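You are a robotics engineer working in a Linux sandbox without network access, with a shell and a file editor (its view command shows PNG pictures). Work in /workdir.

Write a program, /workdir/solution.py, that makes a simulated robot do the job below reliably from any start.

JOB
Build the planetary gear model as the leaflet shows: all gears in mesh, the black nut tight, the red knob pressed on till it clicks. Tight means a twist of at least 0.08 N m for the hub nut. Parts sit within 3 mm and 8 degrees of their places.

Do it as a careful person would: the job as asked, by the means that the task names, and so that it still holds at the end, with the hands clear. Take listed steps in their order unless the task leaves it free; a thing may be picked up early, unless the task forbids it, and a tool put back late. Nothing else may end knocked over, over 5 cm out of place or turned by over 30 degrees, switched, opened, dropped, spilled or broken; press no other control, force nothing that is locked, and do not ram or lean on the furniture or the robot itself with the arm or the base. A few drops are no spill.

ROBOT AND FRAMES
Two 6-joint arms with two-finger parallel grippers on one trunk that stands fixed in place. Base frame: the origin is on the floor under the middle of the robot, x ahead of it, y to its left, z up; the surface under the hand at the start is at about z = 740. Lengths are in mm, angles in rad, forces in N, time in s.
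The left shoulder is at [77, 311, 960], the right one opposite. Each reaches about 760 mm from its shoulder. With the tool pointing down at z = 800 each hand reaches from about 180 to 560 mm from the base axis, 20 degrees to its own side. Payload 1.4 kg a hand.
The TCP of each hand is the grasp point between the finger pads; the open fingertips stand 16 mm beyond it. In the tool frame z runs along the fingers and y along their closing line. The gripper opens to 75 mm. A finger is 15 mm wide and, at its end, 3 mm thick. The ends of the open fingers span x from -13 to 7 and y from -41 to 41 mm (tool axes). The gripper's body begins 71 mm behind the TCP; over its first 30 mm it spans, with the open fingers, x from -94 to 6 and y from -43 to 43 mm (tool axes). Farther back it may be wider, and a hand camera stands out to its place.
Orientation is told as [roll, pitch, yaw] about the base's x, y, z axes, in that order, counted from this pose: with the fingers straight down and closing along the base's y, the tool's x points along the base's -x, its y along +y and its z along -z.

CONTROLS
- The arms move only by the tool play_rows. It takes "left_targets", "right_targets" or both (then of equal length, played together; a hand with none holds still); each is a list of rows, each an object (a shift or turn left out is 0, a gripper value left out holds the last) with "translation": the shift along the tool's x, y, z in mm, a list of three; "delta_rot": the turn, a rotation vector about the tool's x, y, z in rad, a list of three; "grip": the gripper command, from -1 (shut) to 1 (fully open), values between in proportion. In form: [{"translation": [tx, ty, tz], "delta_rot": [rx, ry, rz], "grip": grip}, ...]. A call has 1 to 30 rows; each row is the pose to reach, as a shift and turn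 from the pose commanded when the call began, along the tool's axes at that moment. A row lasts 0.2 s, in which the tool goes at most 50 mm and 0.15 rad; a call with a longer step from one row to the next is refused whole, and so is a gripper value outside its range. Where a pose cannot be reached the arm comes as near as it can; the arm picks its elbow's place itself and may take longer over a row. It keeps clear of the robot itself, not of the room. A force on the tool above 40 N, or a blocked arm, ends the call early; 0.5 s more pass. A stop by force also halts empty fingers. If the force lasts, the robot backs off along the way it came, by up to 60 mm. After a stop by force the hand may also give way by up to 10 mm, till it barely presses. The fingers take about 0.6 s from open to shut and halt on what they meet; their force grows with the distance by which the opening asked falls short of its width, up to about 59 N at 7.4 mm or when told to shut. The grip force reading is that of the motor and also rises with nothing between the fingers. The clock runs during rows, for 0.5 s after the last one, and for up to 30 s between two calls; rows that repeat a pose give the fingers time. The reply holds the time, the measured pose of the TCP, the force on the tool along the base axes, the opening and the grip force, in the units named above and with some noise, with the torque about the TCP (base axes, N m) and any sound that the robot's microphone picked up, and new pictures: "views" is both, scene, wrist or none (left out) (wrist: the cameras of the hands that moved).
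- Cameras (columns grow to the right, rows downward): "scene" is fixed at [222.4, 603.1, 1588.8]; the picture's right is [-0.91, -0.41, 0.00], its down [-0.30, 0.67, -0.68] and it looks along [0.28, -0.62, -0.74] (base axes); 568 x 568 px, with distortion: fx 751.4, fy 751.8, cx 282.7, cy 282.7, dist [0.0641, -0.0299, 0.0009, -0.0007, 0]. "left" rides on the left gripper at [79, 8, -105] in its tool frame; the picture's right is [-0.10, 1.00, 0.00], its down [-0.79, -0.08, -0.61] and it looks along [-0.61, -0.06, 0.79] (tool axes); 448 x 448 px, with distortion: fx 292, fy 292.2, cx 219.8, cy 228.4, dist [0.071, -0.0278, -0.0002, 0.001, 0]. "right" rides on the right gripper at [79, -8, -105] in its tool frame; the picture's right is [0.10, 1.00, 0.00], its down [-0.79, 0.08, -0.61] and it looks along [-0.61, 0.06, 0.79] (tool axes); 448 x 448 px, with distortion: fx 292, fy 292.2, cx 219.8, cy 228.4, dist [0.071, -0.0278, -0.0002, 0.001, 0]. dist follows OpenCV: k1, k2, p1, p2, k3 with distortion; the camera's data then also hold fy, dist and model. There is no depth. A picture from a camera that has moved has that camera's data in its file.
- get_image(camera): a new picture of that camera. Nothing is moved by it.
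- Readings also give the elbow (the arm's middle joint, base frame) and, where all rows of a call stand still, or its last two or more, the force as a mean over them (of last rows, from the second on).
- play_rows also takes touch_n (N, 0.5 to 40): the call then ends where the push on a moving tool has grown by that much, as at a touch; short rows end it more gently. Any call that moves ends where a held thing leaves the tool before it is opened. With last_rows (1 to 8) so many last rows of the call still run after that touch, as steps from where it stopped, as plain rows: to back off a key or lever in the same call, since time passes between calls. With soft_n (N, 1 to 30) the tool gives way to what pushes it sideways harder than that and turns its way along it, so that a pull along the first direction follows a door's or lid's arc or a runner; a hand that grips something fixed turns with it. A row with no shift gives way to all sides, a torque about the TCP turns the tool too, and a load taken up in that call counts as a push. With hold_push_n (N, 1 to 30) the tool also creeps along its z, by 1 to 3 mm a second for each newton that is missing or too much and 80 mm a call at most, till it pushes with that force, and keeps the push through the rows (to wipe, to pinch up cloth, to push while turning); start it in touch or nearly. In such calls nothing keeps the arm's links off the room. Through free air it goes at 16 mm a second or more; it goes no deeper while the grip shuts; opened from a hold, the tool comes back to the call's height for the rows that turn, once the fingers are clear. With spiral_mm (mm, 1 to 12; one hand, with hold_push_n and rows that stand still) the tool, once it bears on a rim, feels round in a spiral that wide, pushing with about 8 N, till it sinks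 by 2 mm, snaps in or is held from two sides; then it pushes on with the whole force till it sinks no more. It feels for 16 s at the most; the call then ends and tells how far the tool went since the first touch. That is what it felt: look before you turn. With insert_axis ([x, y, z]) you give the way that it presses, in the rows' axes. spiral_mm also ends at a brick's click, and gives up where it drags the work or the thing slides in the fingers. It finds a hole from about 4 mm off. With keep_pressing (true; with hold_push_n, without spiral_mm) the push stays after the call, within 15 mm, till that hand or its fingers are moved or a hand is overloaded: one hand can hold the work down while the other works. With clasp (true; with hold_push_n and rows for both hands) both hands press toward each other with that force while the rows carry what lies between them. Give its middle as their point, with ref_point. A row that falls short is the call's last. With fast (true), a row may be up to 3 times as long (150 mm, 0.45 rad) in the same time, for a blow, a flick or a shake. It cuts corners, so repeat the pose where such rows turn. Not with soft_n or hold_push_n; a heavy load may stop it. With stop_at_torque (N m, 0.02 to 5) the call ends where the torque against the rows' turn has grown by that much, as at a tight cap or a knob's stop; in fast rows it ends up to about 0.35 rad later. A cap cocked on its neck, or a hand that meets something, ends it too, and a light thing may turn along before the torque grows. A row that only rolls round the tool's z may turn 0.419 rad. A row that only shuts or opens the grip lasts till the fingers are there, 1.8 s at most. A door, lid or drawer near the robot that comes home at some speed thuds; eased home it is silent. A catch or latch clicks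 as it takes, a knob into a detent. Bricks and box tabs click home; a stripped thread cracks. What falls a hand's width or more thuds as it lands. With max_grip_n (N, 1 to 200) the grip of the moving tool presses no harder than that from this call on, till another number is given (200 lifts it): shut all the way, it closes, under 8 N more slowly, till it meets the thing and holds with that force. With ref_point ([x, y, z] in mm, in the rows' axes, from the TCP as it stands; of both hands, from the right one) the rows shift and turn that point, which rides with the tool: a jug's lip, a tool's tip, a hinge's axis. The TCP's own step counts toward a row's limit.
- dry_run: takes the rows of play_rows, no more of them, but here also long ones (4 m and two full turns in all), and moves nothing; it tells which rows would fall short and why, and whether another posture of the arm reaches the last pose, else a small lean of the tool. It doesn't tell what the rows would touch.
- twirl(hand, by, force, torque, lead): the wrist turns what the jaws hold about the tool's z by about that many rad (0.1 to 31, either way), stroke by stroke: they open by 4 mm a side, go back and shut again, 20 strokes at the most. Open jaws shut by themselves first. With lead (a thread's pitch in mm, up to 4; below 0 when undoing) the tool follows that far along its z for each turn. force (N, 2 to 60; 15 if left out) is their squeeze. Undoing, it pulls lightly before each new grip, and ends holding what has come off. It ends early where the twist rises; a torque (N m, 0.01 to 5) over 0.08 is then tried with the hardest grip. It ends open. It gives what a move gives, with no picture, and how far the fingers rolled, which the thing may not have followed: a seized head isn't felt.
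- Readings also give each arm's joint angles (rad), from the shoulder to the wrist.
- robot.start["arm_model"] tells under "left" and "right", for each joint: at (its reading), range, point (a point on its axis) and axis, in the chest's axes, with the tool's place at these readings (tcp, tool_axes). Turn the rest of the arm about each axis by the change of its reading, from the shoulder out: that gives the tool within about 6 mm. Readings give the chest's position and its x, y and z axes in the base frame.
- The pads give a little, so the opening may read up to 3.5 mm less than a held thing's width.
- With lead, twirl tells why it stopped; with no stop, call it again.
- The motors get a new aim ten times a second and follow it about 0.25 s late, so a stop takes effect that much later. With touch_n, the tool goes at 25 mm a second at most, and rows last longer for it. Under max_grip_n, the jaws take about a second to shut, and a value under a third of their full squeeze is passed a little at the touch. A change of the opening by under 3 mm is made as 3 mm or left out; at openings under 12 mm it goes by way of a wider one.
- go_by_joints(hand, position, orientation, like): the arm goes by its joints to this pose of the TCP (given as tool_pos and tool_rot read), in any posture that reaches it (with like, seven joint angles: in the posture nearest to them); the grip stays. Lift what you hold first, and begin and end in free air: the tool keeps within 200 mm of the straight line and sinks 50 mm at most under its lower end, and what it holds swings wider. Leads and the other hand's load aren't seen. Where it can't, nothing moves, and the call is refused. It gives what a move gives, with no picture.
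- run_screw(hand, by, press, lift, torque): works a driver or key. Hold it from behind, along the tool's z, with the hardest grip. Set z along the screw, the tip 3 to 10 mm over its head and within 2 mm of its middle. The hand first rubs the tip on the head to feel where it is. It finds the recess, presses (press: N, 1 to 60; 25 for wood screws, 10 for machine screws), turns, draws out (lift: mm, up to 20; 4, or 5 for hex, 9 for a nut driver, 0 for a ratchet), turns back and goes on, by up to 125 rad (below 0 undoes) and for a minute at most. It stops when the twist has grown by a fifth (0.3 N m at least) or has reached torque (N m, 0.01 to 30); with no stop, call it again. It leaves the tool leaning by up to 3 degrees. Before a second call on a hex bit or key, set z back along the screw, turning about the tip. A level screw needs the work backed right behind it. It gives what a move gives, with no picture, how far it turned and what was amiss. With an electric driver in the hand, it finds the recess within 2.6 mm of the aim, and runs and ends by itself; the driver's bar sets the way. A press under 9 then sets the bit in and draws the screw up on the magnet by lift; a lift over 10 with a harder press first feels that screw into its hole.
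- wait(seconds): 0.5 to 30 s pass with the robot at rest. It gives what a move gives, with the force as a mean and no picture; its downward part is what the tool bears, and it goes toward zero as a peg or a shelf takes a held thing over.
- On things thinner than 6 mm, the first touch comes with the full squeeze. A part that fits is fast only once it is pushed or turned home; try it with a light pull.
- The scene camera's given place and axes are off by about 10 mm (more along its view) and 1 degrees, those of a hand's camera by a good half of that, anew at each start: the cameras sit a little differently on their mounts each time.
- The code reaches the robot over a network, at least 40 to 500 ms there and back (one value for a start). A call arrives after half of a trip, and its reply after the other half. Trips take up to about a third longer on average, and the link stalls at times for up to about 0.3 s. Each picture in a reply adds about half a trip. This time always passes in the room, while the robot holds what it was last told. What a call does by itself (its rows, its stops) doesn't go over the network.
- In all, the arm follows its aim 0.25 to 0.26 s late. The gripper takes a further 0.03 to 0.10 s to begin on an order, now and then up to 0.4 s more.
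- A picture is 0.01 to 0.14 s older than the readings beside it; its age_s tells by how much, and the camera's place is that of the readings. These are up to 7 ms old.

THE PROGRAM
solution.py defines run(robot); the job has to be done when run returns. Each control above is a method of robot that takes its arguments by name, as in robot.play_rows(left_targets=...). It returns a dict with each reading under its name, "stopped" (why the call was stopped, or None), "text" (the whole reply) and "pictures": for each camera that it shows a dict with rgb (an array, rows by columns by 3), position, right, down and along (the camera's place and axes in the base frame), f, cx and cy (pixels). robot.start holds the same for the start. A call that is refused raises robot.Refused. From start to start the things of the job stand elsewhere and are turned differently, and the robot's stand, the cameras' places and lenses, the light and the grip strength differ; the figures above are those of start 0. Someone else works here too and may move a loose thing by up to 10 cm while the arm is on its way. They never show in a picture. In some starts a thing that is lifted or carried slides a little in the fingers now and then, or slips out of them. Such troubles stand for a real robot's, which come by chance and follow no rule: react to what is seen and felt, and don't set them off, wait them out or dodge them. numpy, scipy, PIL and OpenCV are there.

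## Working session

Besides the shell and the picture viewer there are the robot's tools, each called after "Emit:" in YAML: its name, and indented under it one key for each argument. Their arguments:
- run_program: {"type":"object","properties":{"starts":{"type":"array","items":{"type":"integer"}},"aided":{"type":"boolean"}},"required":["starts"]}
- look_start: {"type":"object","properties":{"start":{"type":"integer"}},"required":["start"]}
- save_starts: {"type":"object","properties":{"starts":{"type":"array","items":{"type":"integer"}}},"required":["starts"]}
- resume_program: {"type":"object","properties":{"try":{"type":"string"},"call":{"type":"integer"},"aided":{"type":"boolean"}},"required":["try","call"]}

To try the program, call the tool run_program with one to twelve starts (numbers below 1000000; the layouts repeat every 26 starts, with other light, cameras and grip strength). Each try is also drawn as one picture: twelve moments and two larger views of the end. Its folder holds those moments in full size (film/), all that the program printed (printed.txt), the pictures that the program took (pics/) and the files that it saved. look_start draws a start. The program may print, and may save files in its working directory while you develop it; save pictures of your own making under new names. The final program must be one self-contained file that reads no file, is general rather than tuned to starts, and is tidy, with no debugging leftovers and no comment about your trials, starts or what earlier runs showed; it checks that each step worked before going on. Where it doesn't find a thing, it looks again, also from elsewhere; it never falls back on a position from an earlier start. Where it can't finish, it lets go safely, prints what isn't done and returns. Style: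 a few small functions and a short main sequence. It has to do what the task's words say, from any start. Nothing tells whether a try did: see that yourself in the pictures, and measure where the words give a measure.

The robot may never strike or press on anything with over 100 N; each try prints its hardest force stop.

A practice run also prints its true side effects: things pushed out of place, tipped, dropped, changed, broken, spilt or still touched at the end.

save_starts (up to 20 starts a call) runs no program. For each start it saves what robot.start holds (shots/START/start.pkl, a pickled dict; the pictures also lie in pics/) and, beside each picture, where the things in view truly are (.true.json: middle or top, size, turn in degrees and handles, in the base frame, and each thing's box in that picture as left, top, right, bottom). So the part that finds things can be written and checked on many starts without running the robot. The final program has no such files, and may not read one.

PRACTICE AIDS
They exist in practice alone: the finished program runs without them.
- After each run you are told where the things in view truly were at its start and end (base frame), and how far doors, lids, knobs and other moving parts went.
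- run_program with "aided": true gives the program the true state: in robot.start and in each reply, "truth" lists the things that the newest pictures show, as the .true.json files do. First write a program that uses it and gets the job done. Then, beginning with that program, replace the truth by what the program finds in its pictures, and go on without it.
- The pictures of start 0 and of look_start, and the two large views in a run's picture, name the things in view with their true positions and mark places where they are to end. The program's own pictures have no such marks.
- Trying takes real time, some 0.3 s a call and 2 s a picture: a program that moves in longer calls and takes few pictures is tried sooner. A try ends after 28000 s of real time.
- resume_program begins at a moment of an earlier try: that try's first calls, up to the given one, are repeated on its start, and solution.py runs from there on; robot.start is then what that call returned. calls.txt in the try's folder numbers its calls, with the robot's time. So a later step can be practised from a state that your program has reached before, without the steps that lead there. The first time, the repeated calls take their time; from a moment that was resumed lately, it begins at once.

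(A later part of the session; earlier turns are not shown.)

View /workdir/runs/038_start114/film.png

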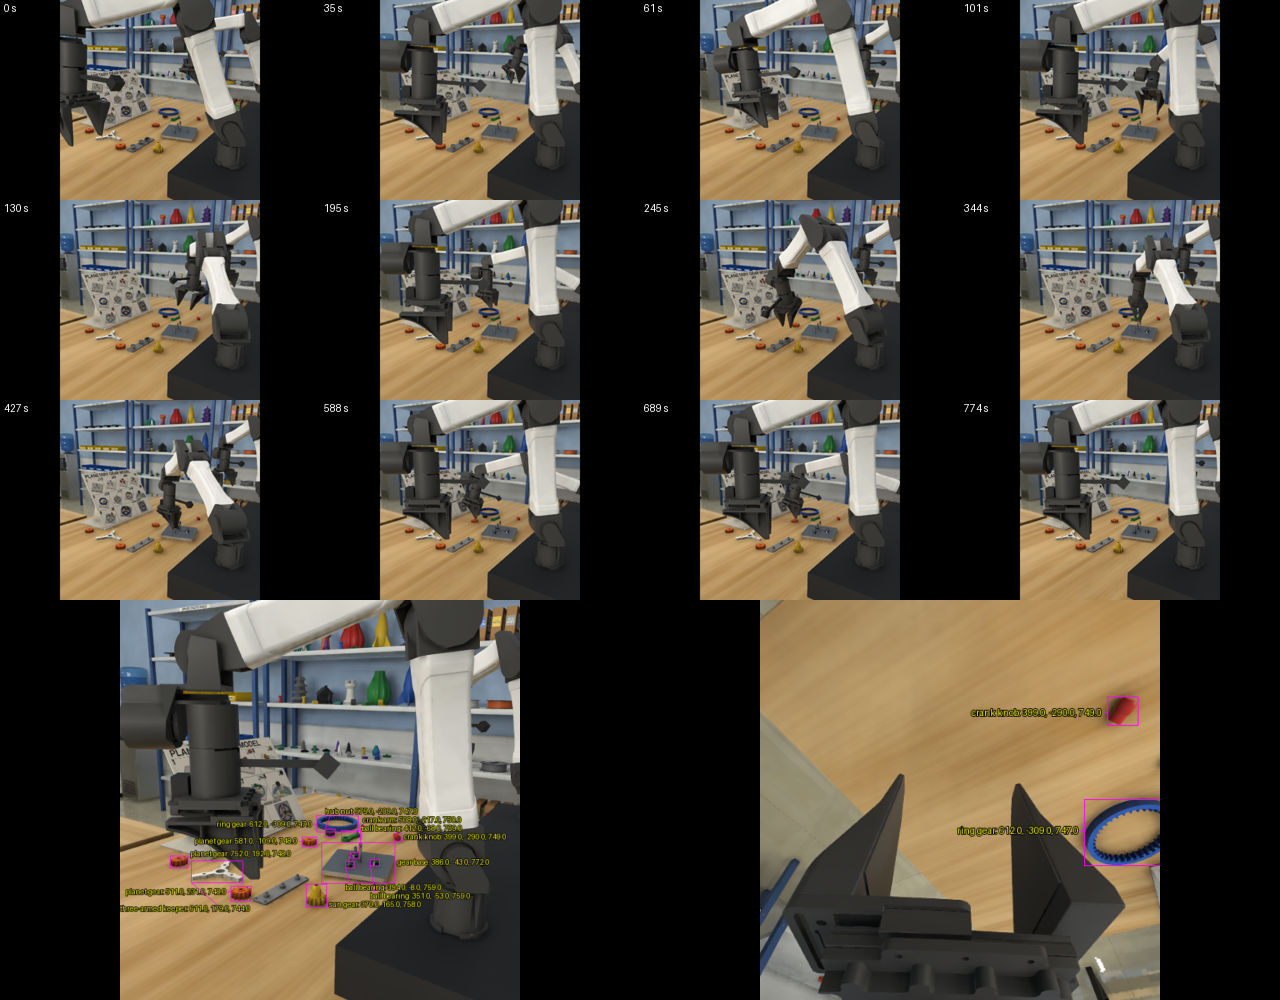

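View /workdir/runs/038_start121/film.png

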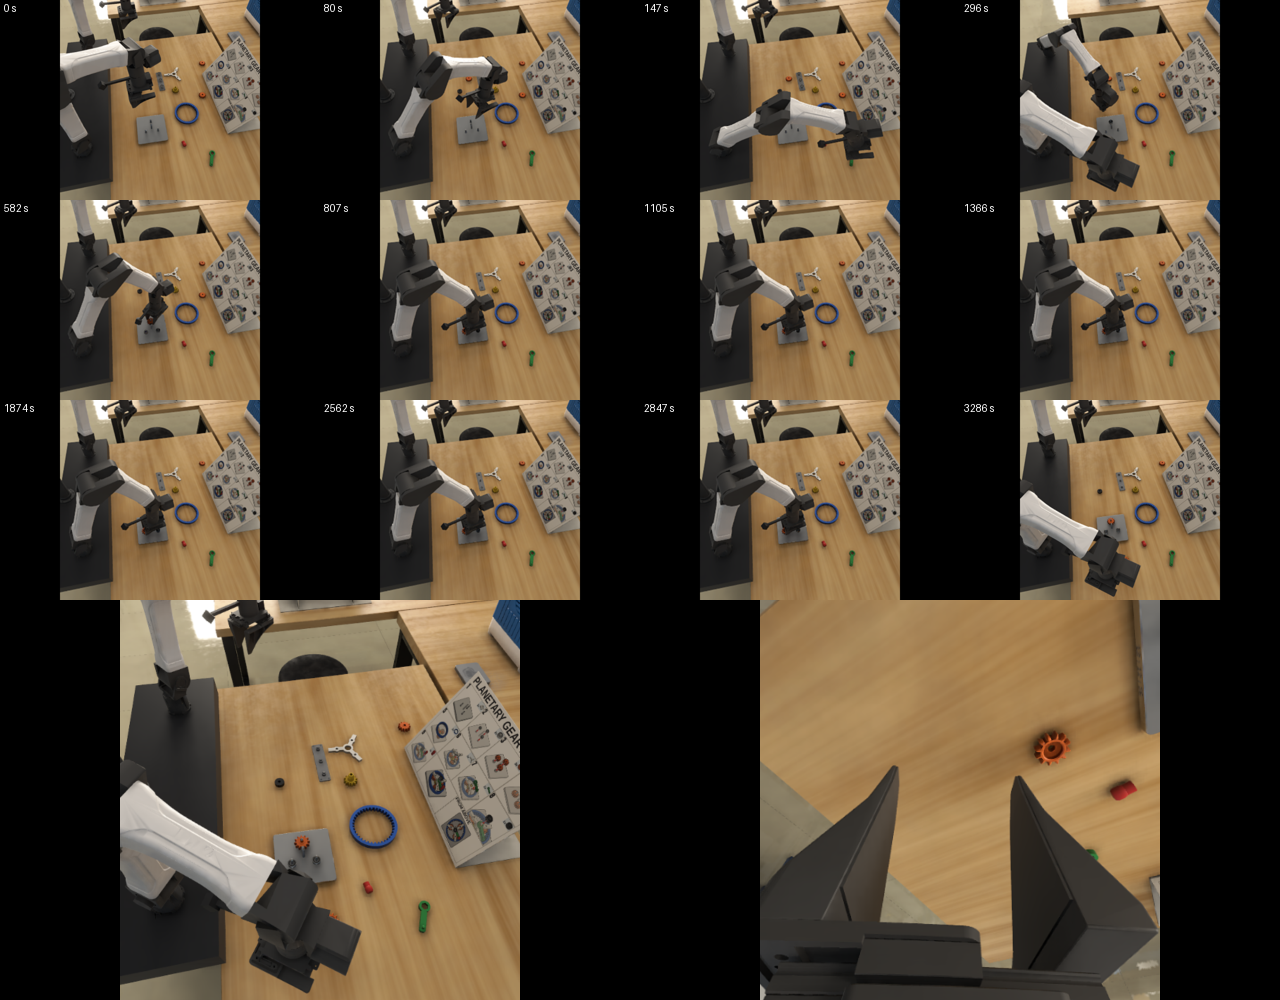

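```bash
cd /workdir && wc -l src/* && ls runs/038_start114 runs/038_start121 && ls runs/038_start114/pics | wc -l && ls runs/038_start121/pics | wc -l && cat src/c_parts.py src/d_*.py
```

```text
   84 src/a_geo.py
   71 src/b_shape.py
  136 src/c_parts.py
  228 src/d_see.py
   51 src/e_kin.py
  185 src/f_arm.py
  378 src/g_bench.py
  140 src/h_plan.py
  160 src/i_work.py
  254 src/j_build.py
   41 src/x_dev.py
   39 src/y_main.py
   14 src/z_probe.py
    6 src/z_res.py
   17 src/z_try.py
 1804 total
runs/038_start114:
calls.txt
film
film.png
pics
printed.txt
solution.py

runs/038_start121:
calls.txt
film
film.png
pics
printed.txt
solution.py
248
976
# ---------------------------------------------------------------- the hand and the parts

TABLE, PLATE = 740.0, 15.0
PINS = [36 * np.array([np.cos(angle), np.sin(angle)]) for angle in circle(3) + np.pi / 2]
POSTS = [(-52, 0), (0, 0), (52, 0)]
TOOTH = mirrored((14.1, 2.5), (17.5, 2.2), (20.4, 0.6))
# A finger's sections in the tool's frame: z, back, front, and its inner and outer face beyond half the opening.
FINGER = [(-71, -80, 7, 2.6, 30), (-46, -55, 7, 1.8, 21.5), (-28.8, -37.6, 7, 1.25, 13.8), (-12.8, -26.6, 7, 0.75, 7.45),
          (-0.8, -19.5, 6.9, 0.4, 5.4), (7.2, -11.5, 6.9, 0.15, 4), (13.2, -4.9, 6.9, 0, 2.9), (15.7, -2, 3.5, 0, 2.4)]
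PAD = np.array([-1.0, 0, 9.5])  # the middle of the round fingertip
BODY = Mesh(slab(mirrored((-94, 80), (9, 80)), -100, -46, BLACK))


def fingers(opening):
    return Mesh(*[stack([(mirrored((back, (outer - inner) / 2), (front, (outer - inner) / 2))
                          + [0, side * (opening + inner + outer) / 2], z) for z, back, front, inner, outer in FINGER], BLACK)
                  for side in (-1, 1)])


@lru_cache(64)
def hand_points(opening):
    """Points on the fingers and, with room to spare, round the gripper's body and the camera, in the tool's frame."""
    points = [(x, y, -63) for x in np.linspace(-102, 10, 11) for y in np.linspace(-50, 50, 10)]
    points += [(x, y, z) for x, z in ((62, -84), (84, -88), (103, -101)) for y in np.linspace(-30, 30, 5)]
    for z in *range(-68, 0, 6), *range(0, 17, 2):
        back, front, inner, outer = [np.interp(z, *np.array(FINGER).T[[0, column]]) for column in range(1, 5)]
        points += [(x, side * (opening / 2 + y), z) for x in np.linspace(back, front, 7)
                   for y in (inner, (inner + outer) / 2, outer) for side in (-1, 1)]
    return np.array(points)


class Kind:
    """A sort of part: its mesh; its colours, the main one last; the turns (degrees) after which its outline repeats
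    (0 if round) and after which it is the same; how many turns between those only its edges tell apart; and how it may lie."""

    def __init__(self, name, solids, colours, period, same, twins=1, rests=(np.eye(4),)):
        self.name, self.mesh, self.colours, self.rests = name, Mesh(*solids), colours, rests
        self.period, self.same, self.twins = np.radians(period), np.radians(same), twins
        self.points = np.unique(self.mesh.quads.reshape(-1, 3).round(), axis=0)
        self.middle = (self.points.min(0) + self.points.max(0)) / 2 * [period == 360, 0, 1]
        self.radius = length((self.points - self.middle)[:, :2]).max()


BASE = Kind("base", [slab(rounded(74.2, 74.2, 7.5), 1.5, PLATE, GREY),
                     lathe([(0, PLATE), (3.8, PLATE), (3.8, 62.8), (2.9, 64), (0, 64)], STEEL, count=18),
                     *[lathe([(0, PLATE), (6, PLATE), (6, 15.4), (3.8, 15.4), (3.8, 39.8), (2.2, 41.5), (0, 41.5)], STEEL, at, 18)
                       for at in PINS]], [WHITE, BLACK, GREY], 90, 360, 4)
RACK = Kind("rack", [slab(rounded(75, 18, 4), 1.5, 5, GREY),
                     *[lathe([(0, 5), (6.4, 5), (6.4, 12), (2.7, 12), (2.7, 18), (0, 18)], GREY, at, 18) for at in POSTS]],
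            [WHITE, BLACK, GREY], 180, 180)
BEARING = Kind("bearing", [lathe([(4.24, 0), (10.73, 0), (10.73, 7), (9, 7), (6.13, 7), (4.24, 7), (4.24, 0)],
                                 [STEEL, STEEL, STEEL, BLACK, STEEL, STEEL])], [GREY, BLACK], 0, 1)
PLANET = Kind("planet", [lathe([(10.8, 0), (14.6, 0), (14.6, 14), (8, 14), (8, 15.5), (4.4, 15.5), (4.4, 8), (10.8, 8), (10.8, 0)], ORANGE),
                         *teeth(12, TOOTH, 14, 2.6, ORANGE)], [ORANGE], 0, 30, 3)
SUN = Kind("sun", [lathe([(4.2, 0), (14.6, 0), (14.6, 15), (10, 15), (10, 27),
                          (-7, 27), (-7, 35), (-6.1, 37), (-4.2, 37), (4.2, 0)], YELLOW),
                   *teeth(12, TOOTH, 15.2, 2.9, YELLOW)], [YELLOW], 0, 60, 6)
RING = Kind("ring", [lathe([(56.9, 0), (64.5, 0), (64.5, 15), (56.9, 15), (56.9, 0)], BLUE, count=72),
                     *teeth(36, mirrored((51.3, 1), (57.2, 3.7)), 15, 2, BLUE)], [BLUE], 0, 10, 3)
KEEPER = Kind("keeper", [lathe([(10.55, 0), (17, 0), (17, 9), (10.55, 9), (10.55, 0)], WHITE),
                         *[lathe([(4.15, 0), (9.5, 0), (9.5, 9), (4.15, 9), (4.15, 0)], WHITE, at, 24) for at in PINS],
                         *[slab(mirrored((near, 6.5), (far, 6.5)), 0, 9, WHITE, yaw)
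                           for yaw in circle(3) + np.pi / 2 for near, far in ((12, 31), (41, 63))]], [WHITE], 120, 120)
CRANK = Kind("crank", [lathe([(-7.3, 0), (13, 0), (13, 10), (-7.3, 10), (-7.3, 0)], GREEN),
                       slab(mirrored((9, 6.8), (57.2, 6.8), (60, 3.9)), 0, 10, GREEN),
                       lathe([(0, 10), (3, 10), (3, 19), (2, 20), (0, 20)], GREEN, (52, 0), 18)], [GREEN], 360, 360)
NUT = Kind("nut", [lathe([(4.35, 0), (8, 0), (8, 3.9), (14.25, 3.9), (14.25, 15), (4.35, 15), (4.35, 0)], BLACK)], [BLACK], 0, 1)
KNOB = Kind("knob", [lathe([(0, 11), (3.8, 11), (3.8, 0), (7.9, 0), (8, 12), (9.4, 15.5), (9.4, 22.5), (7.5, 26), (0, 26)], RED)],
            [RED], 0, 1, rests=(flat(-13, 0, 9.2) @ tipped(np.pi / 2), np.eye(4)))


class Part:
    """A thing on the table. Once it is put on, its seat is its frame in the base's; it is home once that is checked."""

    def __init__(self, kind, frame, lost=False):
        self.kind, self.frame, self.seat, self.lost, self.home = kind, frame, None, lost, False

    @property
    def centre(self):
        return carry(self.frame, self.kind.middle)

    @property
    def points(self):
        return carry(self.frame, self.kind.points)

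    @property
    def sunk(self):
        """How far the arms' errors make it seem to lie under the table's top."""
        return max(TABLE - self.points[:, 2].min(), 0)

    @property
    def placed(self):
        return self.kind.mesh, self.frame


def on_table(frame):
    """The frame of a part set level on the table; only the knob may lie on its side."""
    if tilt_of(frame) < 1:
        return flat(*frame[:2, 3], TABLE, yaw_of(frame))
    return flat(*carry(frame, KNOB.middle)[:2], TABLE, np.arctan2(*frame[1::-1, 2])) @ KNOB.rests[0]


def spun(kind, frame, yaw):
    """The frame of a part turned about the vertical through its middle."""
    middle = pose(carry(frame, kind.middle))
    return middle @ flat(yaw=yaw) @ inv(middle) @ frame


def turned_like(kind, frame, old):
    """Of the frames in which the part has the same outline, the one that is turned most like the old one."""
    if tilt_of(frame) > 1:
        return frame
    yaw = yaw_of(inv(frame) @ old)
    return frame @ flat(yaw=yaw - wrap(yaw, kind.period or kind.same))


class Relief:
    """The height of the parts over the table on a grid of 1 mm, widened by a margin."""

    CORNER, SHAPE = np.array([50, -700]), (900, 1400)

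    def __init__(self, parts, margin):
        tops = [carry(part.frame, part.kind.mesh.quads[part.kind.mesh.normals @ part.frame[2, :3] > 0.05])
                for part in parts if not part.lost]
        quads = np.concatenate([np.zeros((0, 4, 3)), *tops])
        heights = np.full(self.SHAPE, TABLE, np.float32)
        for quad in quads[quads[:, :, 2].max(1).argsort()]:
            cv2.fillConvexPoly(heights, (quad[:, :2] - self.CORNER)[:, ::-1].round().astype(np.int32), quad[:, 2].max())
        brush = cv2.getStructuringElement(cv2.MORPH_ELLIPSE if margin < 9 else cv2.MORPH_RECT, (2 * margin + 1,) * 2)
        self.heights = cv2.dilate(heights, brush)

    def headroom(self, points):
        cells = np.clip((points[:, :2] - self.CORNER).round().astype(int), 0, np.subtract(self.SHAPE, 1))
        return (points[:, 2] - self.heights[tuple(cells.T)]).min()


# ---------------------------------------------------------------- pictures

# Colours as log(red / green), log(blue / green) and log brightness, each less that of the table's wood.
SAMPLES = [(WOOD, 0, 0, 0), (WOOD, 0.01, 0, -0.55), (GREY, -0.22, 0.39, -0.3), (WHITE, -0.2, 0.34, 0.4),
           (BLACK, -0.2, 0.37, -1.3), (BLACK, 0, 0.05, -1.45), (ORANGE, 0.5, -0.33, -0.5), (ORANGE, 0.55, -0.33, -1.2),
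           (YELLOW, 0, -0.75, -0.4), (YELLOW, 0, -0.75, -1.1), (BLUE, -0.72, 0.98, -0.5), (BLUE, -0.45, 0.85, -1.2),
           (GREEN, -0.95, -0.22, -0.7), (GREEN, -0.6, -0.25, -1.3), (RED, 0.8, 0.28, -0.6), (RED, 0.68, 0.1, -1.2)]
# MAY_LOOK[paint, colour]: how well a colour seen in a picture suits a paint in light, shade or mirror.
MAY_LOOK = np.eye(10, 9)
MAY_LOOK[[GREY, GREY, WHITE, BLACK, STEEL, STEEL, STEEL], [WHITE, BLACK, GREY, GREY, GREY, WHITE, BLACK]] = 0.8
MAY_LOOK[[ORANGE, YELLOW, BLUE, GREEN, RED, STEEL], [BLACK, BLACK, BLACK, BLACK, BLACK, WOOD]] = 0.4
WIDE = (6, 4, 2, 1, 0.7)  # pixels within which an edge is looked for, round by round
FOUND, FAINT = 0.36, 0.3  # the share of its edges that a part shows when it is found for sure, and at the least


def tones_of(rgb):
    logs = np.log(cv2.GaussianBlur(rgb.astype(np.float32), (0, 0), 0.7) + 8)
    return np.stack([logs[..., 0] - logs[..., 1], logs[..., 2] - logs[..., 1], logs.mean(2)], 2)


def wood_in(rgb, wood=(0.2, -0.38, 4.8), spreads=(0.3, 0.15, 0.08)):
    """The tone of the table's wood in a picture, looked for within narrowing spreads of a guess."""
    tones = tones_of(rgb)[::3, ::3].reshape(-1, 3)
    for spread in spreads:
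        alike = (length(tones[:, :2] - wood[:2]) < spread) & (tones[:, 2] > 4.2)
        if alike.sum() > 200:
            wood = np.median(tones[alike], 0)
    return wood


def colours_of(rgb, wood):
    samples, weight = np.array(SAMPLES), np.float32([1, 1, 0.45])
    points = (samples[:, 1:] + wood_in(rgb, wood, (0.12, 0.08))).astype(np.float32) * weight
    return samples[:, 0].astype(np.uint8)[((tones_of(rgb) * weight) @ points.T - (points ** 2).sum(1) / 2).argmax(2)]


class View:
    """A picture, its lens, where the camera stood, and the known things that hide parts of it."""

    def __init__(self, picture, wood):
        self.rgb = picture["rgb"]
        self.light = (self.rgb.astype(np.float32) / 255) ** 2.2
        self.colours = colours_of(self.rgb, wood)
        self.focal = np.array([picture["f"], picture["fy"]])
        self.centre = np.array([picture["cx"], picture["cy"]])
        self.dist = picture["dist"]
        axes = Rotation.from_matrix(np.c_[picture["right"], picture["down"], picture["along"]])
        self.pose = pose(picture["position"], axes.as_matrix())
        self.blockers = []

    def pixels(self, local):
        x, y = np.moveaxis(local[..., :2] / np.maximum(local[..., 2:], 1.0), -1, 0)
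        k1, k2, p1, p2, _ = self.dist
        r2 = np.minimum(x * x + y * y, 1.5)
        gain = 1 + k1 * r2 + k2 * r2 * r2 + np.clip(2 * p1 * y + 2 * p2 * x, -0.01, 0.01)
        return np.stack([x * gain + p2 * r2, y * gain + p1 * r2], -1) * self.focal + self.centre

    def project(self, points):
        return self.pixels(carry(inv(self.pose), points))

    @cached_property
    def open_colours(self):
        return np.where(self.shadow(self.blockers), 9, self.colours).astype(np.uint8)

    def shadow(self, placed):
        """The pixels that these meshes cover."""
        mask = np.zeros(self.colours.shape, np.uint8)
        for mesh, frame in placed:
            for quad in np.clip(self.project(carry(frame, mesh.quads)) * 4, -9000, 9000).round().astype(np.int32):
                cv2.fillConvexPoly(mask, quad, 1, shift=2)
        return mask


def first_hits(rays, placed):
    """Depth, normal and paint of the nearest face on each ray, all in the camera's frame."""
    depth, normal, paint = np.full(len(rays), 1e5), np.zeros((len(rays), 3)), np.full(len(rays), -1)
    for mesh, frame in placed:
        quads, normals = carry(frame, mesh.quads), mesh.normals @ frame[:3, :3].T
        level = (normals * quads[:, 0]).sum(1)
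        front = np.flatnonzero(level < -1e-6)
        spots = quads[front, :, :2] / np.maximum(quads[front, :, 2:], 1.0)
        (left, top), (right, bottom) = spots.min(1).T, spots.max(1).T
        ray, face = np.nonzero((rays[:, :1] > left) & (rays[:, :1] < right) & (rays[:, 1:2] > top) & (rays[:, 1:2] < bottom))
        walls = np.cross(quads[front], np.roll(quads[front], -1, 1))
        inside = (np.einsum("nkj,nj->nk", walls[face], rays[ray]) <= 1e-9).all(1)
        ray, face = ray[inside], front[face[inside]]
        reach = level[face] / (rays[ray] * normals[face]).sum(1)
        np.minimum.at(depth, ray, reach)
        first = reach <= depth[ray]
        normal[ray[first]], paint[ray[first]] = normals[face[first]], mesh.paints[face[first]]
    return depth, normal, paint


class Edges:
    """Points on those edges of a mesh that a view should show, and the edges that it does show beside them."""

    def __init__(self, view, mesh, frame, others=(), spacing=2.0):
        self.view, local = view, inv(view.pose) @ frame
        facing = ((mesh.quads[:, 0] - inv(local)[:3, 3]) * mesh.normals).sum(1) < 0
        one, other = facing[mesh.sides.T]
        ends = carry(local, mesh.ends)
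        index = np.flatnonzero(((one != other) | (mesh.sharp & one)) & (ends[:, :, 2] > 30).all(1))
        marks = np.r_[0, np.cumsum(length(np.diff(view.pixels(ends[index]), axis=1)[:, 0]))]
        steps = np.arange(0.5, marks[-1], max(spacing, marks[-1] / 2500))
        which = np.searchsorted(marks, steps) - 1
        share, index = ((steps - marks[which]) / np.diff(marks)[which])[:, None], index[which]
        points = ends[index, 0] * (1 - share) + ends[index, 1] * share
        at, across = view.pixels(points), unit(np.cross(ends[index, 0], ends[index, 1]) * [1, 1, 0])
        placed = [(m, inv(view.pose) @ f) for m, f in [(mesh, frame), *others, *view.blockers]]
        rays = np.concatenate([points / points[:, 2:] + side * across * 0.1 / view.focal[0] for side in (-1, 1)])
        depth, normal, paint = [np.array(np.split(found, 2)) for found in first_hits(rays, placed)]
        differ = (np.abs(depth[0] - depth[1]) > 1.5) | (paint[0] != paint[1]) | ((normal[0] * normal[1]).sum(1) < 0.8)
        keep = differ & (depth.min(0) > points[:, 2] - 4) & ((at > 3) & (at < len(view.rgb) - 4)).all(1)
        self.at, self.across, self.paints = at[keep], across[keep, :2], paint[:, keep]
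        self.points = carry(view.pose, points[keep])
        self.index, self.share = index[keep], share[keep]  # dev

    def slopes(self, frame):
        """Pixels across each edge for each component of a nudge of the frame."""
        here = self.view.project(self.points)
        gain = np.stack([((self.view.project(self.points + 0.01 * axis) - here) * self.across).sum(1) * 100 for axis in np.eye(3)], 1)
        return np.c_[gain, np.cross(self.points - frame[:3, 3], gain)]

    def seen(self, reach):
        """Offsets of the picture's edges across each point, and how well each suits in contrast and colours."""
        steps = np.arange(-reach - 2, reach + 2.1, 0.5)
        lines = (self.at[:, None] + steps[:, None] * self.across[:, None]).astype(np.float32)
        along = (self.across[:, None, ::-1] * [0.8, -0.8]).astype(np.float32)
        light = sum(cv2.remap(self.view.light, lines + side * along, None, cv2.INTER_CUBIC, borderMode=cv2.BORDER_REPLICATE)
                    for side in (-1, 0, 1)) / 3
        slope = length(ndimage.gaussian_filter1d(light, 1.3, axis=1, order=1))
        before, here, after = slope[:, 3:-5], slope[:, 4:-4], slope[:, 5:-3]
        peak = (here > before) & (here >= after)
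        contrast = here / (np.abs(light[:, 4:-4]).mean(2) + 0.01) ** 0.55
        colours = cv2.remap(self.view.colours, lines, None, cv2.INTER_NEAREST, borderMode=cv2.BORDER_REPLICATE)
        strength = peak * contrast ** 2 / (contrast ** 2 + 0.035 ** 2)
        for (paint, opposite), side in zip((self.paints, self.paints[::-1]), (colours[:, :-8], colours[:, 8:])):
            suits = np.where(paint[:, None] < 0, 1 - (side == opposite[:, None]), MAY_LOOK[paint[:, None], side])
            strength = strength * (0.25 + 0.75 * suits)
        return steps[4:-4] + peak * 0.25 * (before - after) / np.minimum(before - 2 * here + after, -1e-9), strength


def fit(views, mesh, frame, doubt, others=(), widths=(4, 2, 1, 0.7)):
    """The frame in which the mesh's edges best lie on those of the views, and how much of them was found.
    The doubt is that of the first guess, as a nudge."""
    guess, prior = frame, np.diag(1 / np.array(doubt, float) ** 2)
    for width in widths:
        edges = [found for found in (Edges(view, mesh, frame, others) for view in views) if len(found.at)]
        if not edges:
            return frame, 0.0
        slopes = np.concatenate([found.slopes(frame) for found in edges])
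        offsets, strength = map(np.concatenate, zip(*(found.seen(np.ceil(3 * width)) for found in edges)))
        step, back = np.zeros(6), prior @ gap(frame, guess)
        for _ in range(8):
            pull = strength * np.exp(-0.5 * ((offsets - (slopes @ step)[:, None]) / width) ** 2)
            support = pull.sum(1) / (pull.sum(1) + 0.3)
            weighted = slopes.T * support / (2 * width) ** 2
            step = np.linalg.solve(weighted @ slopes + prior, weighted @ ((pull * offsets).sum(1) / (pull.sum(1) + 1e-9)) + back)
        frame = nudged(frame, step)
    return frame, support.sum() / max(len(support), 40)


def colour_share(view, kind, frame, others):
    """How much of what should show in the part's own colour does so."""
    pixels = np.argwhere(view.shadow([(kind.mesh, frame)]))
    pixels = pixels[::len(pixels) // 600 + 1]
    rays = np.c_[(pixels[:, ::-1] - view.centre) / view.focal, np.ones(len(pixels))]
    rays[:, :2] -= (view.pixels(rays) - pixels[:, ::-1]) / view.focal
    own, whole = (first_hits(rays, [(mesh, inv(view.pose) @ at) for mesh, at in placed])
                  for placed in ([(kind.mesh, frame)], [*others, *view.blockers]))
    shown = pixels[(own[0] < whole[0]) & (own[2] == kind.colours[-1])]
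    return (view.colours[tuple(shown.T)] == kind.colours[-1]).sum() / max(len(shown), 10)


def shows(view, kind, frame, support, others):
    """Whether enough of a part's edges, of its colour, and of both together show. The bearing's mirroring steel suits
    many things, so it needs more; the nut's inner edges are black on black."""
    share = colour_share(view, kind, frame, others)
    least = {BEARING: (0.22, 0.3, 0.5), NUT: (0.15, 0.3, 0.42)}.get(kind, (0.22, 0.05, 0.42))
    return np.greater([support, share, support + share / 3], least).all()


def top_view(view, corner, shape, height, step):
    """The colours that the view shows in a level plane, on a grid; 9 where it shows none."""
    spots = np.stack([*(np.indices(shape) * step + np.reshape(corner, (2, 1, 1))), np.full(shape, height)], 2)
    return cv2.remap(view.open_colours, view.project(spots).astype(np.float32), None, cv2.INTER_NEAREST, borderValue=9)


def stencil(quads, step):
    """Weights that add up to 1 over a flat shape, and to -1 over a band round it."""
    half, band = int((np.abs(quads).max() + 9) / step), np.ones((int(12 / step) | 1,) * 2)
    inside = np.zeros((2 * half + 1,) * 2, np.float32)
    for quad in ((quads[..., ::-1] / step + half) * 4).round().astype(np.int32):
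        cv2.fillConvexPoly(inside, quad, 1, shift=2)
    around = cv2.dilate(inside, band) - inside
    return inside / inside.sum() - around / around.sum()


def search(view, kind, rest, centre, half, step, colours=None, count=1):
    """The best places for a part that lies like rest, within half of the centre, as (score up to 1, frame)."""
    corner, shape = np.subtract(centre[:2], half), tuple(int(2 * size / step) + 1 for size in np.broadcast_to(half, 2))
    worth = np.float32([-1] + [-0.3] * 8 + [0])
    worth[colours or kind.colours] = 1
    middle = carry(rest, kind.middle)
    level = np.median(carry(rest, kind.points)[:, 2]) if kind is not BASE else PLATE + TABLE
    plane = worth[top_view(view, corner, shape, level, step)]
    slant = np.clip((centre[:2] - view.pose[:2, 3]) / (view.pose[2, 3] - level), -2, 2)
    period = kind.period if tilt_of(rest) < 1 else np.pi
    best, turns = np.zeros(shape, np.float32), np.zeros(shape)
    for yaw in circle(max(1, round(period / 0.13)), period) if (plane > 0).any() else []:
        quads = carry(spun(kind, rest, yaw), kind.mesh.quads) - [*middle[:2], level]
        scores = cv2.filter2D(plane, -1, stencil(quads[..., :2] + quads[..., 2:] * slant, step), borderType=cv2.BORDER_CONSTANT) / 2
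        turns[scores > best], best = yaw, np.maximum(scores, best)
    found = []
    for _ in range(count):
        cell = np.unravel_index(best.argmax(), shape)
        found.append((best[cell], flat(*(corner + step * np.array(cell) - middle[:2])) @ spun(kind, rest, turns[cell])))
        cv2.circle(best, (int(cell[1]), int(cell[0])), int(max(18, kind.radius) / step), 0, -1)
    return found


def fit_part(views, kind, frame, doubt, others=(), widths=WIDE):
    """Fits a part from the guess and from each of its twins; gives the best frame and support."""
    yaws = circle(kind.twins, kind.same) if tilt_of(frame) < 1 else (0, np.pi)
    tries = [fit(views, kind.mesh, spun(kind, frame, yaw), doubt, others, widths[:-1]) for yaw in yaws]
    return fit(views, kind.mesh, max(tries, key=lambda found: found[1])[0], doubt, others, widths[-2:])
```

```bash
cd /workdir && cat src/e_kin.py src/f_arm.py
```

```text
# ---------------------------------------------------------------- the arms' geometry

DOWN = np.diag([-1.0, 1, -1, 1])
UPPER_ARM, FOREARM, WRIST, HAND = 264.0, np.array([245.0, 60.0]), 74.0, np.array([44.0, 0, 166.3])
MOTOR = list(product(range(45, 106, 10), range(-30, 31, 10), [-36]))  # points under the motor that stands out of the wrist
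# Joints are counted so that both arms share them: swing, shoulder, elbow, pitch, lean, roll.
LOW_LIMITS, HIGH_LIMITS = np.array([-2.5, -1.45, -1.05, -3.0, -1.45, -2.0]), np.array([2.5, 2.0, 1.2, -0.1, 1.45, 2.0])


def tool_of(foot, joints):
    """The tool's frame, for an arm whose swing axis passes through foot at the shoulder's height."""
    swing, shoulder, elbow, pitch, lean, roll = joints
    return (flat(*foot, swing) @ flat(20) @ tipped(shoulder) @ flat(z=UPPER_ARM) @ tipped(elbow) @ flat(FOREARM[0], 0, FOREARM[1])
            @ tipped(pitch) @ flat(z=-WRIST) @ pose(rotation=turn([lean, 0, 0])) @ flat(yaw=roll) @ DOWN @ flat(*HAND))


def joints_of(foot, tools):
    """The joints for one or many tool frames, and how far (rad) they are inside their limits."""
    x, y, z = np.moveaxis(tools[..., :3, 3] - tools[..., :3, :3] @ HAND - foot, -1, 0)
    swing, axes = np.arctan2(y, x), (tools @ DOWN)[..., :3, :3]
    cos, sin = np.cos(swing)[..., None], np.sin(swing)[..., None]
    out, side = cos * axes[..., 0, :] + sin * axes[..., 1, :], cos * axes[..., 1, :] - sin * axes[..., 0, :]
    slope = np.arctan2(out[..., 2], axes[..., 2, 2])
    ahead, up = np.hypot(x, y) - 20 + WRIST * np.sin(slope), z + WRIST * np.cos(slope)
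    fore = length(FOREARM)
    bend = np.arccos(np.clip((ahead ** 2 + up ** 2 - UPPER_ARM ** 2 - fore ** 2) / (2 * UPPER_ARM * fore), -1, 1))
    shoulder = np.arctan2(ahead, up) - np.arctan2(fore * np.sin(bend), UPPER_ARM + fore * np.cos(bend))
    elbow = bend - np.arctan2(*FOREARM)
    lean, roll = -np.arcsin(np.clip(side[..., 2], -1, 1)), np.arctan2(side[..., 0], side[..., 1])
    joints = np.stack([swing, shoulder, elbow, slope - shoulder - elbow, lean, roll], -1)
    return joints, np.minimum(joints - LOW_LIMITS, HIGH_LIMITS - joints).min(-1)


def off_trunk(tools):
    """How far (mm) the gripper's back, fingers and camera stay from the space that the robot keeps round its trunk."""
    x, _, z, _ = np.moveaxis(tools @ np.array([[-70, 0, -92, 1], [-18, 0, -24, 1], [90, 0, -105, 1]]).T, -2, 0)
    return (np.hypot(np.maximum(x - 186, 0), np.maximum(z - 860, 0)) - [50, 30, 10]).min(-1)


def sag(joints):
    """What the links' own weight adds to the joints' readings."""
    upper, fore, hand = np.cumsum(joints[1:4])
    return np.array([0, 10 * np.sin(upper) - 7 * np.cos(fore), 7 * np.cos(fore), -7 * np.sin(hand), 0, 0]) / 1000


def levers(joints, point=(0, 0, 0)):
    """How fast a point of the tool rises with each joint."""
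    heights = [carry(tool_of(np.zeros(3), joints + step), point)[2] for step in np.r_[np.zeros((1, 6)), np.eye(6) / 1000]]
    return (np.array(heights[1:]) - heights[0]) * 1000


# ---------------------------------------------------------------- one arm

FRICTION = np.array([8.5, 26, 18, 15, 15, 14]) / 1000  # rad by which a joint trails its command
BACKLASH = np.array([3.1, 1.7, 0.5, 0.4, 1.7, 1.9]) / 1000  # rad by which it trails its own reading
RUN_UP = np.array([8, 20, 15, 20, 14, 14]) / 1000  # rad that it needs to settle into sliding one way
STIFFNESS = np.array([80, 80, 80, 10, 10, 10]) * 1000.0  # N mm per rad
AHEAD = joints_of(np.zeros(3), flat(300, 0, -60) @ DOWN)[0]


class Mishap(Exception):
    """A step went wrong in a way that calls for a fresh look."""


class Arm:
    """Moves one hand by its joints, and knows where it truly is from the readings and what its camera taught it."""

    def __init__(self, robot, side):
        self.robot, self.side, self.sign = robot, side, 1 if side == "left" else -1
        self.told_foot = np.array(robot.start["chest position"]) + [60, 300 * self.sign, 0]
        self.grip, self.weight, self.load, self.hold, self.parked, self.clicks = 1.0, 0.0, None, None, False, 0
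        self.note(robot.start)
        self.aim, self.unsure, self.partner, self.trim = self.read, True, None, np.zeros((2, 6))
        picture = robot.start["pictures"][side]
        self.wood = wood_in(picture["rgb"][:len(picture["rgb"]) // 3])
        self.told_mount = self.seen_mount = inv(self.read) @ View(picture, self.wood).pose
        self.correct(np.zeros(15))

    def correct(self, errors):
        """Allows for these errors of the joints' readings, the camera's mount and the foot's place.
        Straight ahead of the shoulder, those of the joints turn the tool without shifting it."""
        self.errors, self.offsets, self.mount = errors, errors[:6], nudged(np.eye(4), errors[6:12]) @ self.seen_mount
        self.foot = self.told_foot + errors[12:] + (tool_of(self.told_foot, AHEAD) - tool_of(self.told_foot, AHEAD + self.offsets))[:3, 3]

    def note(self, reply):
        self.reply, self.opening = reply, reply[self.side + "_opening"]
        rotation = Rotation.from_euler("xyz", reply[self.side + "_tool_rot"]).as_matrix()
        self.read = pose(reply[self.side + "_tool_pos"], rotation) @ DOWN
        self.clicks += "snap" in reply["text"] or "click" in reply["text"]

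    @property
    def joints(self):
        read, aim = joints_of(self.told_foot, np.array([self.read, self.aim]))[0]
        return read + self.offsets + sag(read) + BACKLASH * np.tanh(4 * (read - aim) / FRICTION)

    @property
    def tool(self):
        return tool_of(self.foot, self.joints)

    def solve(self, frame):
        """The joints for a tool frame; beyond the arm's reach, the tool leans outward till it gets there."""
        x, y = unit(frame[:2, 3] - self.foot[:2])
        leaning = [nudged(frame, [0, 0, 0, y * lean, -x * lean, 0]) for lean in np.arange(0, 0.8, 0.02)]
        joints, room = joints_of(self.foot, np.array(leaning))
        return np.clip(joints[(room > 0).argmax()], LOW_LIMITS, HIGH_LIMITS)

    def look(self):
        view = View(self.robot.get_image(camera=self.side)["pictures"][self.side], self.wood)
        self.read = view.pose @ inv(self.told_mount)
        view.arm, view.joints, view.opening = self, self.joints - self.offsets, self.opening
        self.place(view)
        keep(view)  # dev
        return view

    def place(self, view):
        view.tool = tool_of(self.foot, view.joints + self.offsets)
        view.pose, view.blockers = view.tool @ self.mount, [(fingers(view.opening), view.tool), (BODY, view.tool)]

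    def own(self, view):
        """The view in the tool's frame."""
        view = copy(view)
        view.pose, view.blockers = self.mount, [(mesh, np.eye(4)) for mesh, _ in view.blockers]
        return view

    def steps(self, start, end):
        """Tool frames from start to end, both joints, each within a row's limits of the one before."""
        step = gap(tool_of(self.told_foot, start), tool_of(self.told_foot, end))
        if length(step[:3]) < 48 and length(step[3:]) < 0.145:
            return [tool_of(self.told_foot, end)]
        return self.steps(start, (start + end) / 2) + self.steps((start + end) / 2, end)

    def send(self, targets):
        """Plays these rows, and tells why they ended early if they did. After a stop, neither arm's aim is known."""
        self.note(self.robot.play_rows(**{self.side + "_targets": targets}))
        remark(self.reply)  # dev
        if self.reply["stopped"]:
            self.unsure = self.partner.unsure = True
        elif "out of reach" in self.reply["text"]:
            self.unsure = True
            return "out of reach"
        return self.reply["stopped"]

    def take_aim(self):
        """Commands the pose that the arm is in, so that its aim is known again."""
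        self.note(self.robot.wait(seconds=0.5))
        self.aim = self.read
        position, orientation, like = (self.reply[self.side + key] for key in ("_tool_pos", "_tool_rot", "_joint angles"))
        with suppress(self.robot.Refused):
            self.note(self.robot.go_by_joints(hand=self.side, position=position, orientation=orientation, like=like))
            self.unsure = bool(self.reply["stopped"])
            self.partner.unsure |= self.unsure
        log("   resync", self.side, self.unsure, gap(self.aim, self.read)); remark(self.reply)  # dev

    def play(self, rows, push=0.0):
        """Commands these joints, a row each, pushing down with so many newtons; raises Mishap at an early end."""
        if self.unsure:
            self.take_aim()
        loads = self.weight - np.broadcast_to(push, len(rows))
        rows = [row - self.offsets - sag(row) + (load and load * levers(row, PAD) / STIFFNESS) for row, load in zip(rows, loads)]
        rows = [joints_of(self.told_foot, self.aim)[0], *np.clip(rows, LOW_LIMITS - 0.05, HIGH_LIMITS + 0.06)]
        frames, self.parked = [frame for pair in zip(rows, rows[1:]) for frame in self.steps(*pair)], False
        for first in range(0, len(frames), 30):
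            steps, self.aim = inv(self.aim) @ frames[first:first + 30], frames[:first + 30][-1]
            trouble = self.send([{"translation": list(step[:3, 3]), "delta_rot": list(turn_of(step)), "grip": self.grip} for step in steps])
            if trouble:
                self.aim = self.read
                raise Mishap(trouble)

    def open(self, opening):
        self.grip = float(np.clip(opening / 37.5 - 1, -1, 1))
        if self.send([{"grip": self.grip}]):
            self.send([{"grip": self.grip}])

    def follow(self, frames, push=0.0):
        """Moves through the frames, a row each, with each joint's command ahead by its friction."""
        last, lead, rows = self.joints, np.zeros(6), []
        for joints in map(self.solve, frames):
            lead, last = np.clip(lead + 4 * (joints - last), -FRICTION, FRICTION), joints
            rows.append(joints + lead)
        self.play(rows + rows[-1:], np.pad(np.broadcast_to(push, len(rows)), (0, 1), "edge"))

    def glide(self, goal, pace=12.0):
        start = self.tool
        step = gap(start, goal)
        count = int(max(length(step[:3]) / pace, length(step[3:]) / 0.08)) + 2
        self.follow([nudged(start, step * share) for share in np.arange(1, count + 1) / count])

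    def rise(self, height, pace=12.0):
        self.glide(raised(self.tool, height), pace)

    def sink(self, goal, rise=12, depth=0):
        """Backs up, then comes down through the goal and on by depth, with every joint sliding its own fixed way
        so that friction repeats itself. Gives the joints wanted at the end, and the trim for that way."""
        heights = np.r_[np.linspace(rise, 0, 9), -np.linspace(0, depth, int(depth / 4 + 1.9))[1:], -depth]
        path = np.array([self.solve(raised(goal, height)) for height in heights])
        way = np.array([1, 1, 1 if path[8, 2] > path[0, 2] else -1, -1, -1, 1])
        trim = self.trim[int(way[2] > 0)]
        fade = np.maximum(1 - (1 - heights[:, None] / rise) * [1.6, 1, 1, 1, 1.6, 1.6], 0)
        path -= way * np.maximum(RUN_UP - way * (path[8] - path[0]), 0) * fade
        self.play([path[0] - way * FRICTION] * 2 + list(path + way * FRICTION + trim))
        return path[-1], trim

    def land(self, goal, within=2.0, rise=12):
        """Comes to rest on a goal in free air, and learns from the miss."""
        for _ in range(3):
            wanted, trim = self.sink(goal, rise)
            miss = gap(self.tool, goal)
            if length(miss[:3]) < 7:
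                trim[:] = np.clip(trim + 0.4 * (wanted - self.joints), -0.02, 0.02)
            log("   land", miss[:3], np.degrees(miss[3:]), (self.joints - wanted) * 1000, trim * 1000)  # dev
            if length(miss[:3] * [1, 1, 0.5]) < within:
                break

    def points(self):
        """Points of the hand and its load, in the tool's frame."""
        return np.r_[hand_points(self.opening), carry(self.hold, self.load.kind.points)] if self.load else hand_points(self.opening)

    def travel(self, goal, parts, floor=70):
        """Goes to the goal by the joints, as high as the parts on the way require; on long ways, floor mm up at least."""
        relief, points = Relief([part for part in parts if part is not self.load], 15), self.points()
        start, end = self.joints, self.solve(goal)
        ends = gap(self.tool, goal)
        relief.heights = np.maximum(relief.heights + 15, TABLE + floor * (length(ends[:2]) > 60))
        count = int(max(length(ends[:3]) / 36, np.abs(end - start).max() / 0.1, length(ends[3:]) / 0.11)) + 3
        frames = [tool_of(self.foot, joints) for joints in np.linspace(start, end, count)]
        needs = ndimage.maximum_filter1d(np.maximum([-relief.headroom(carry(frame, points)) for frame in frames], 0), 3)
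        lifts = np.minimum(np.maximum.accumulate(needs), np.maximum.accumulate(needs[::-1])[::-1])
        rows = [self.solve(raised(frame, lift)) for frame, lift in zip(frames, lifts)]
        if lifts[0] > 3:
            self.rise(lifts[0])
        leads = FRICTION * np.clip((end - start) * 20, -1, 1)
        self.play([row + leads for row in rows[1:] + rows[-1:]])
        if lifts[-1] > 3:
            self.glide(goal)
```

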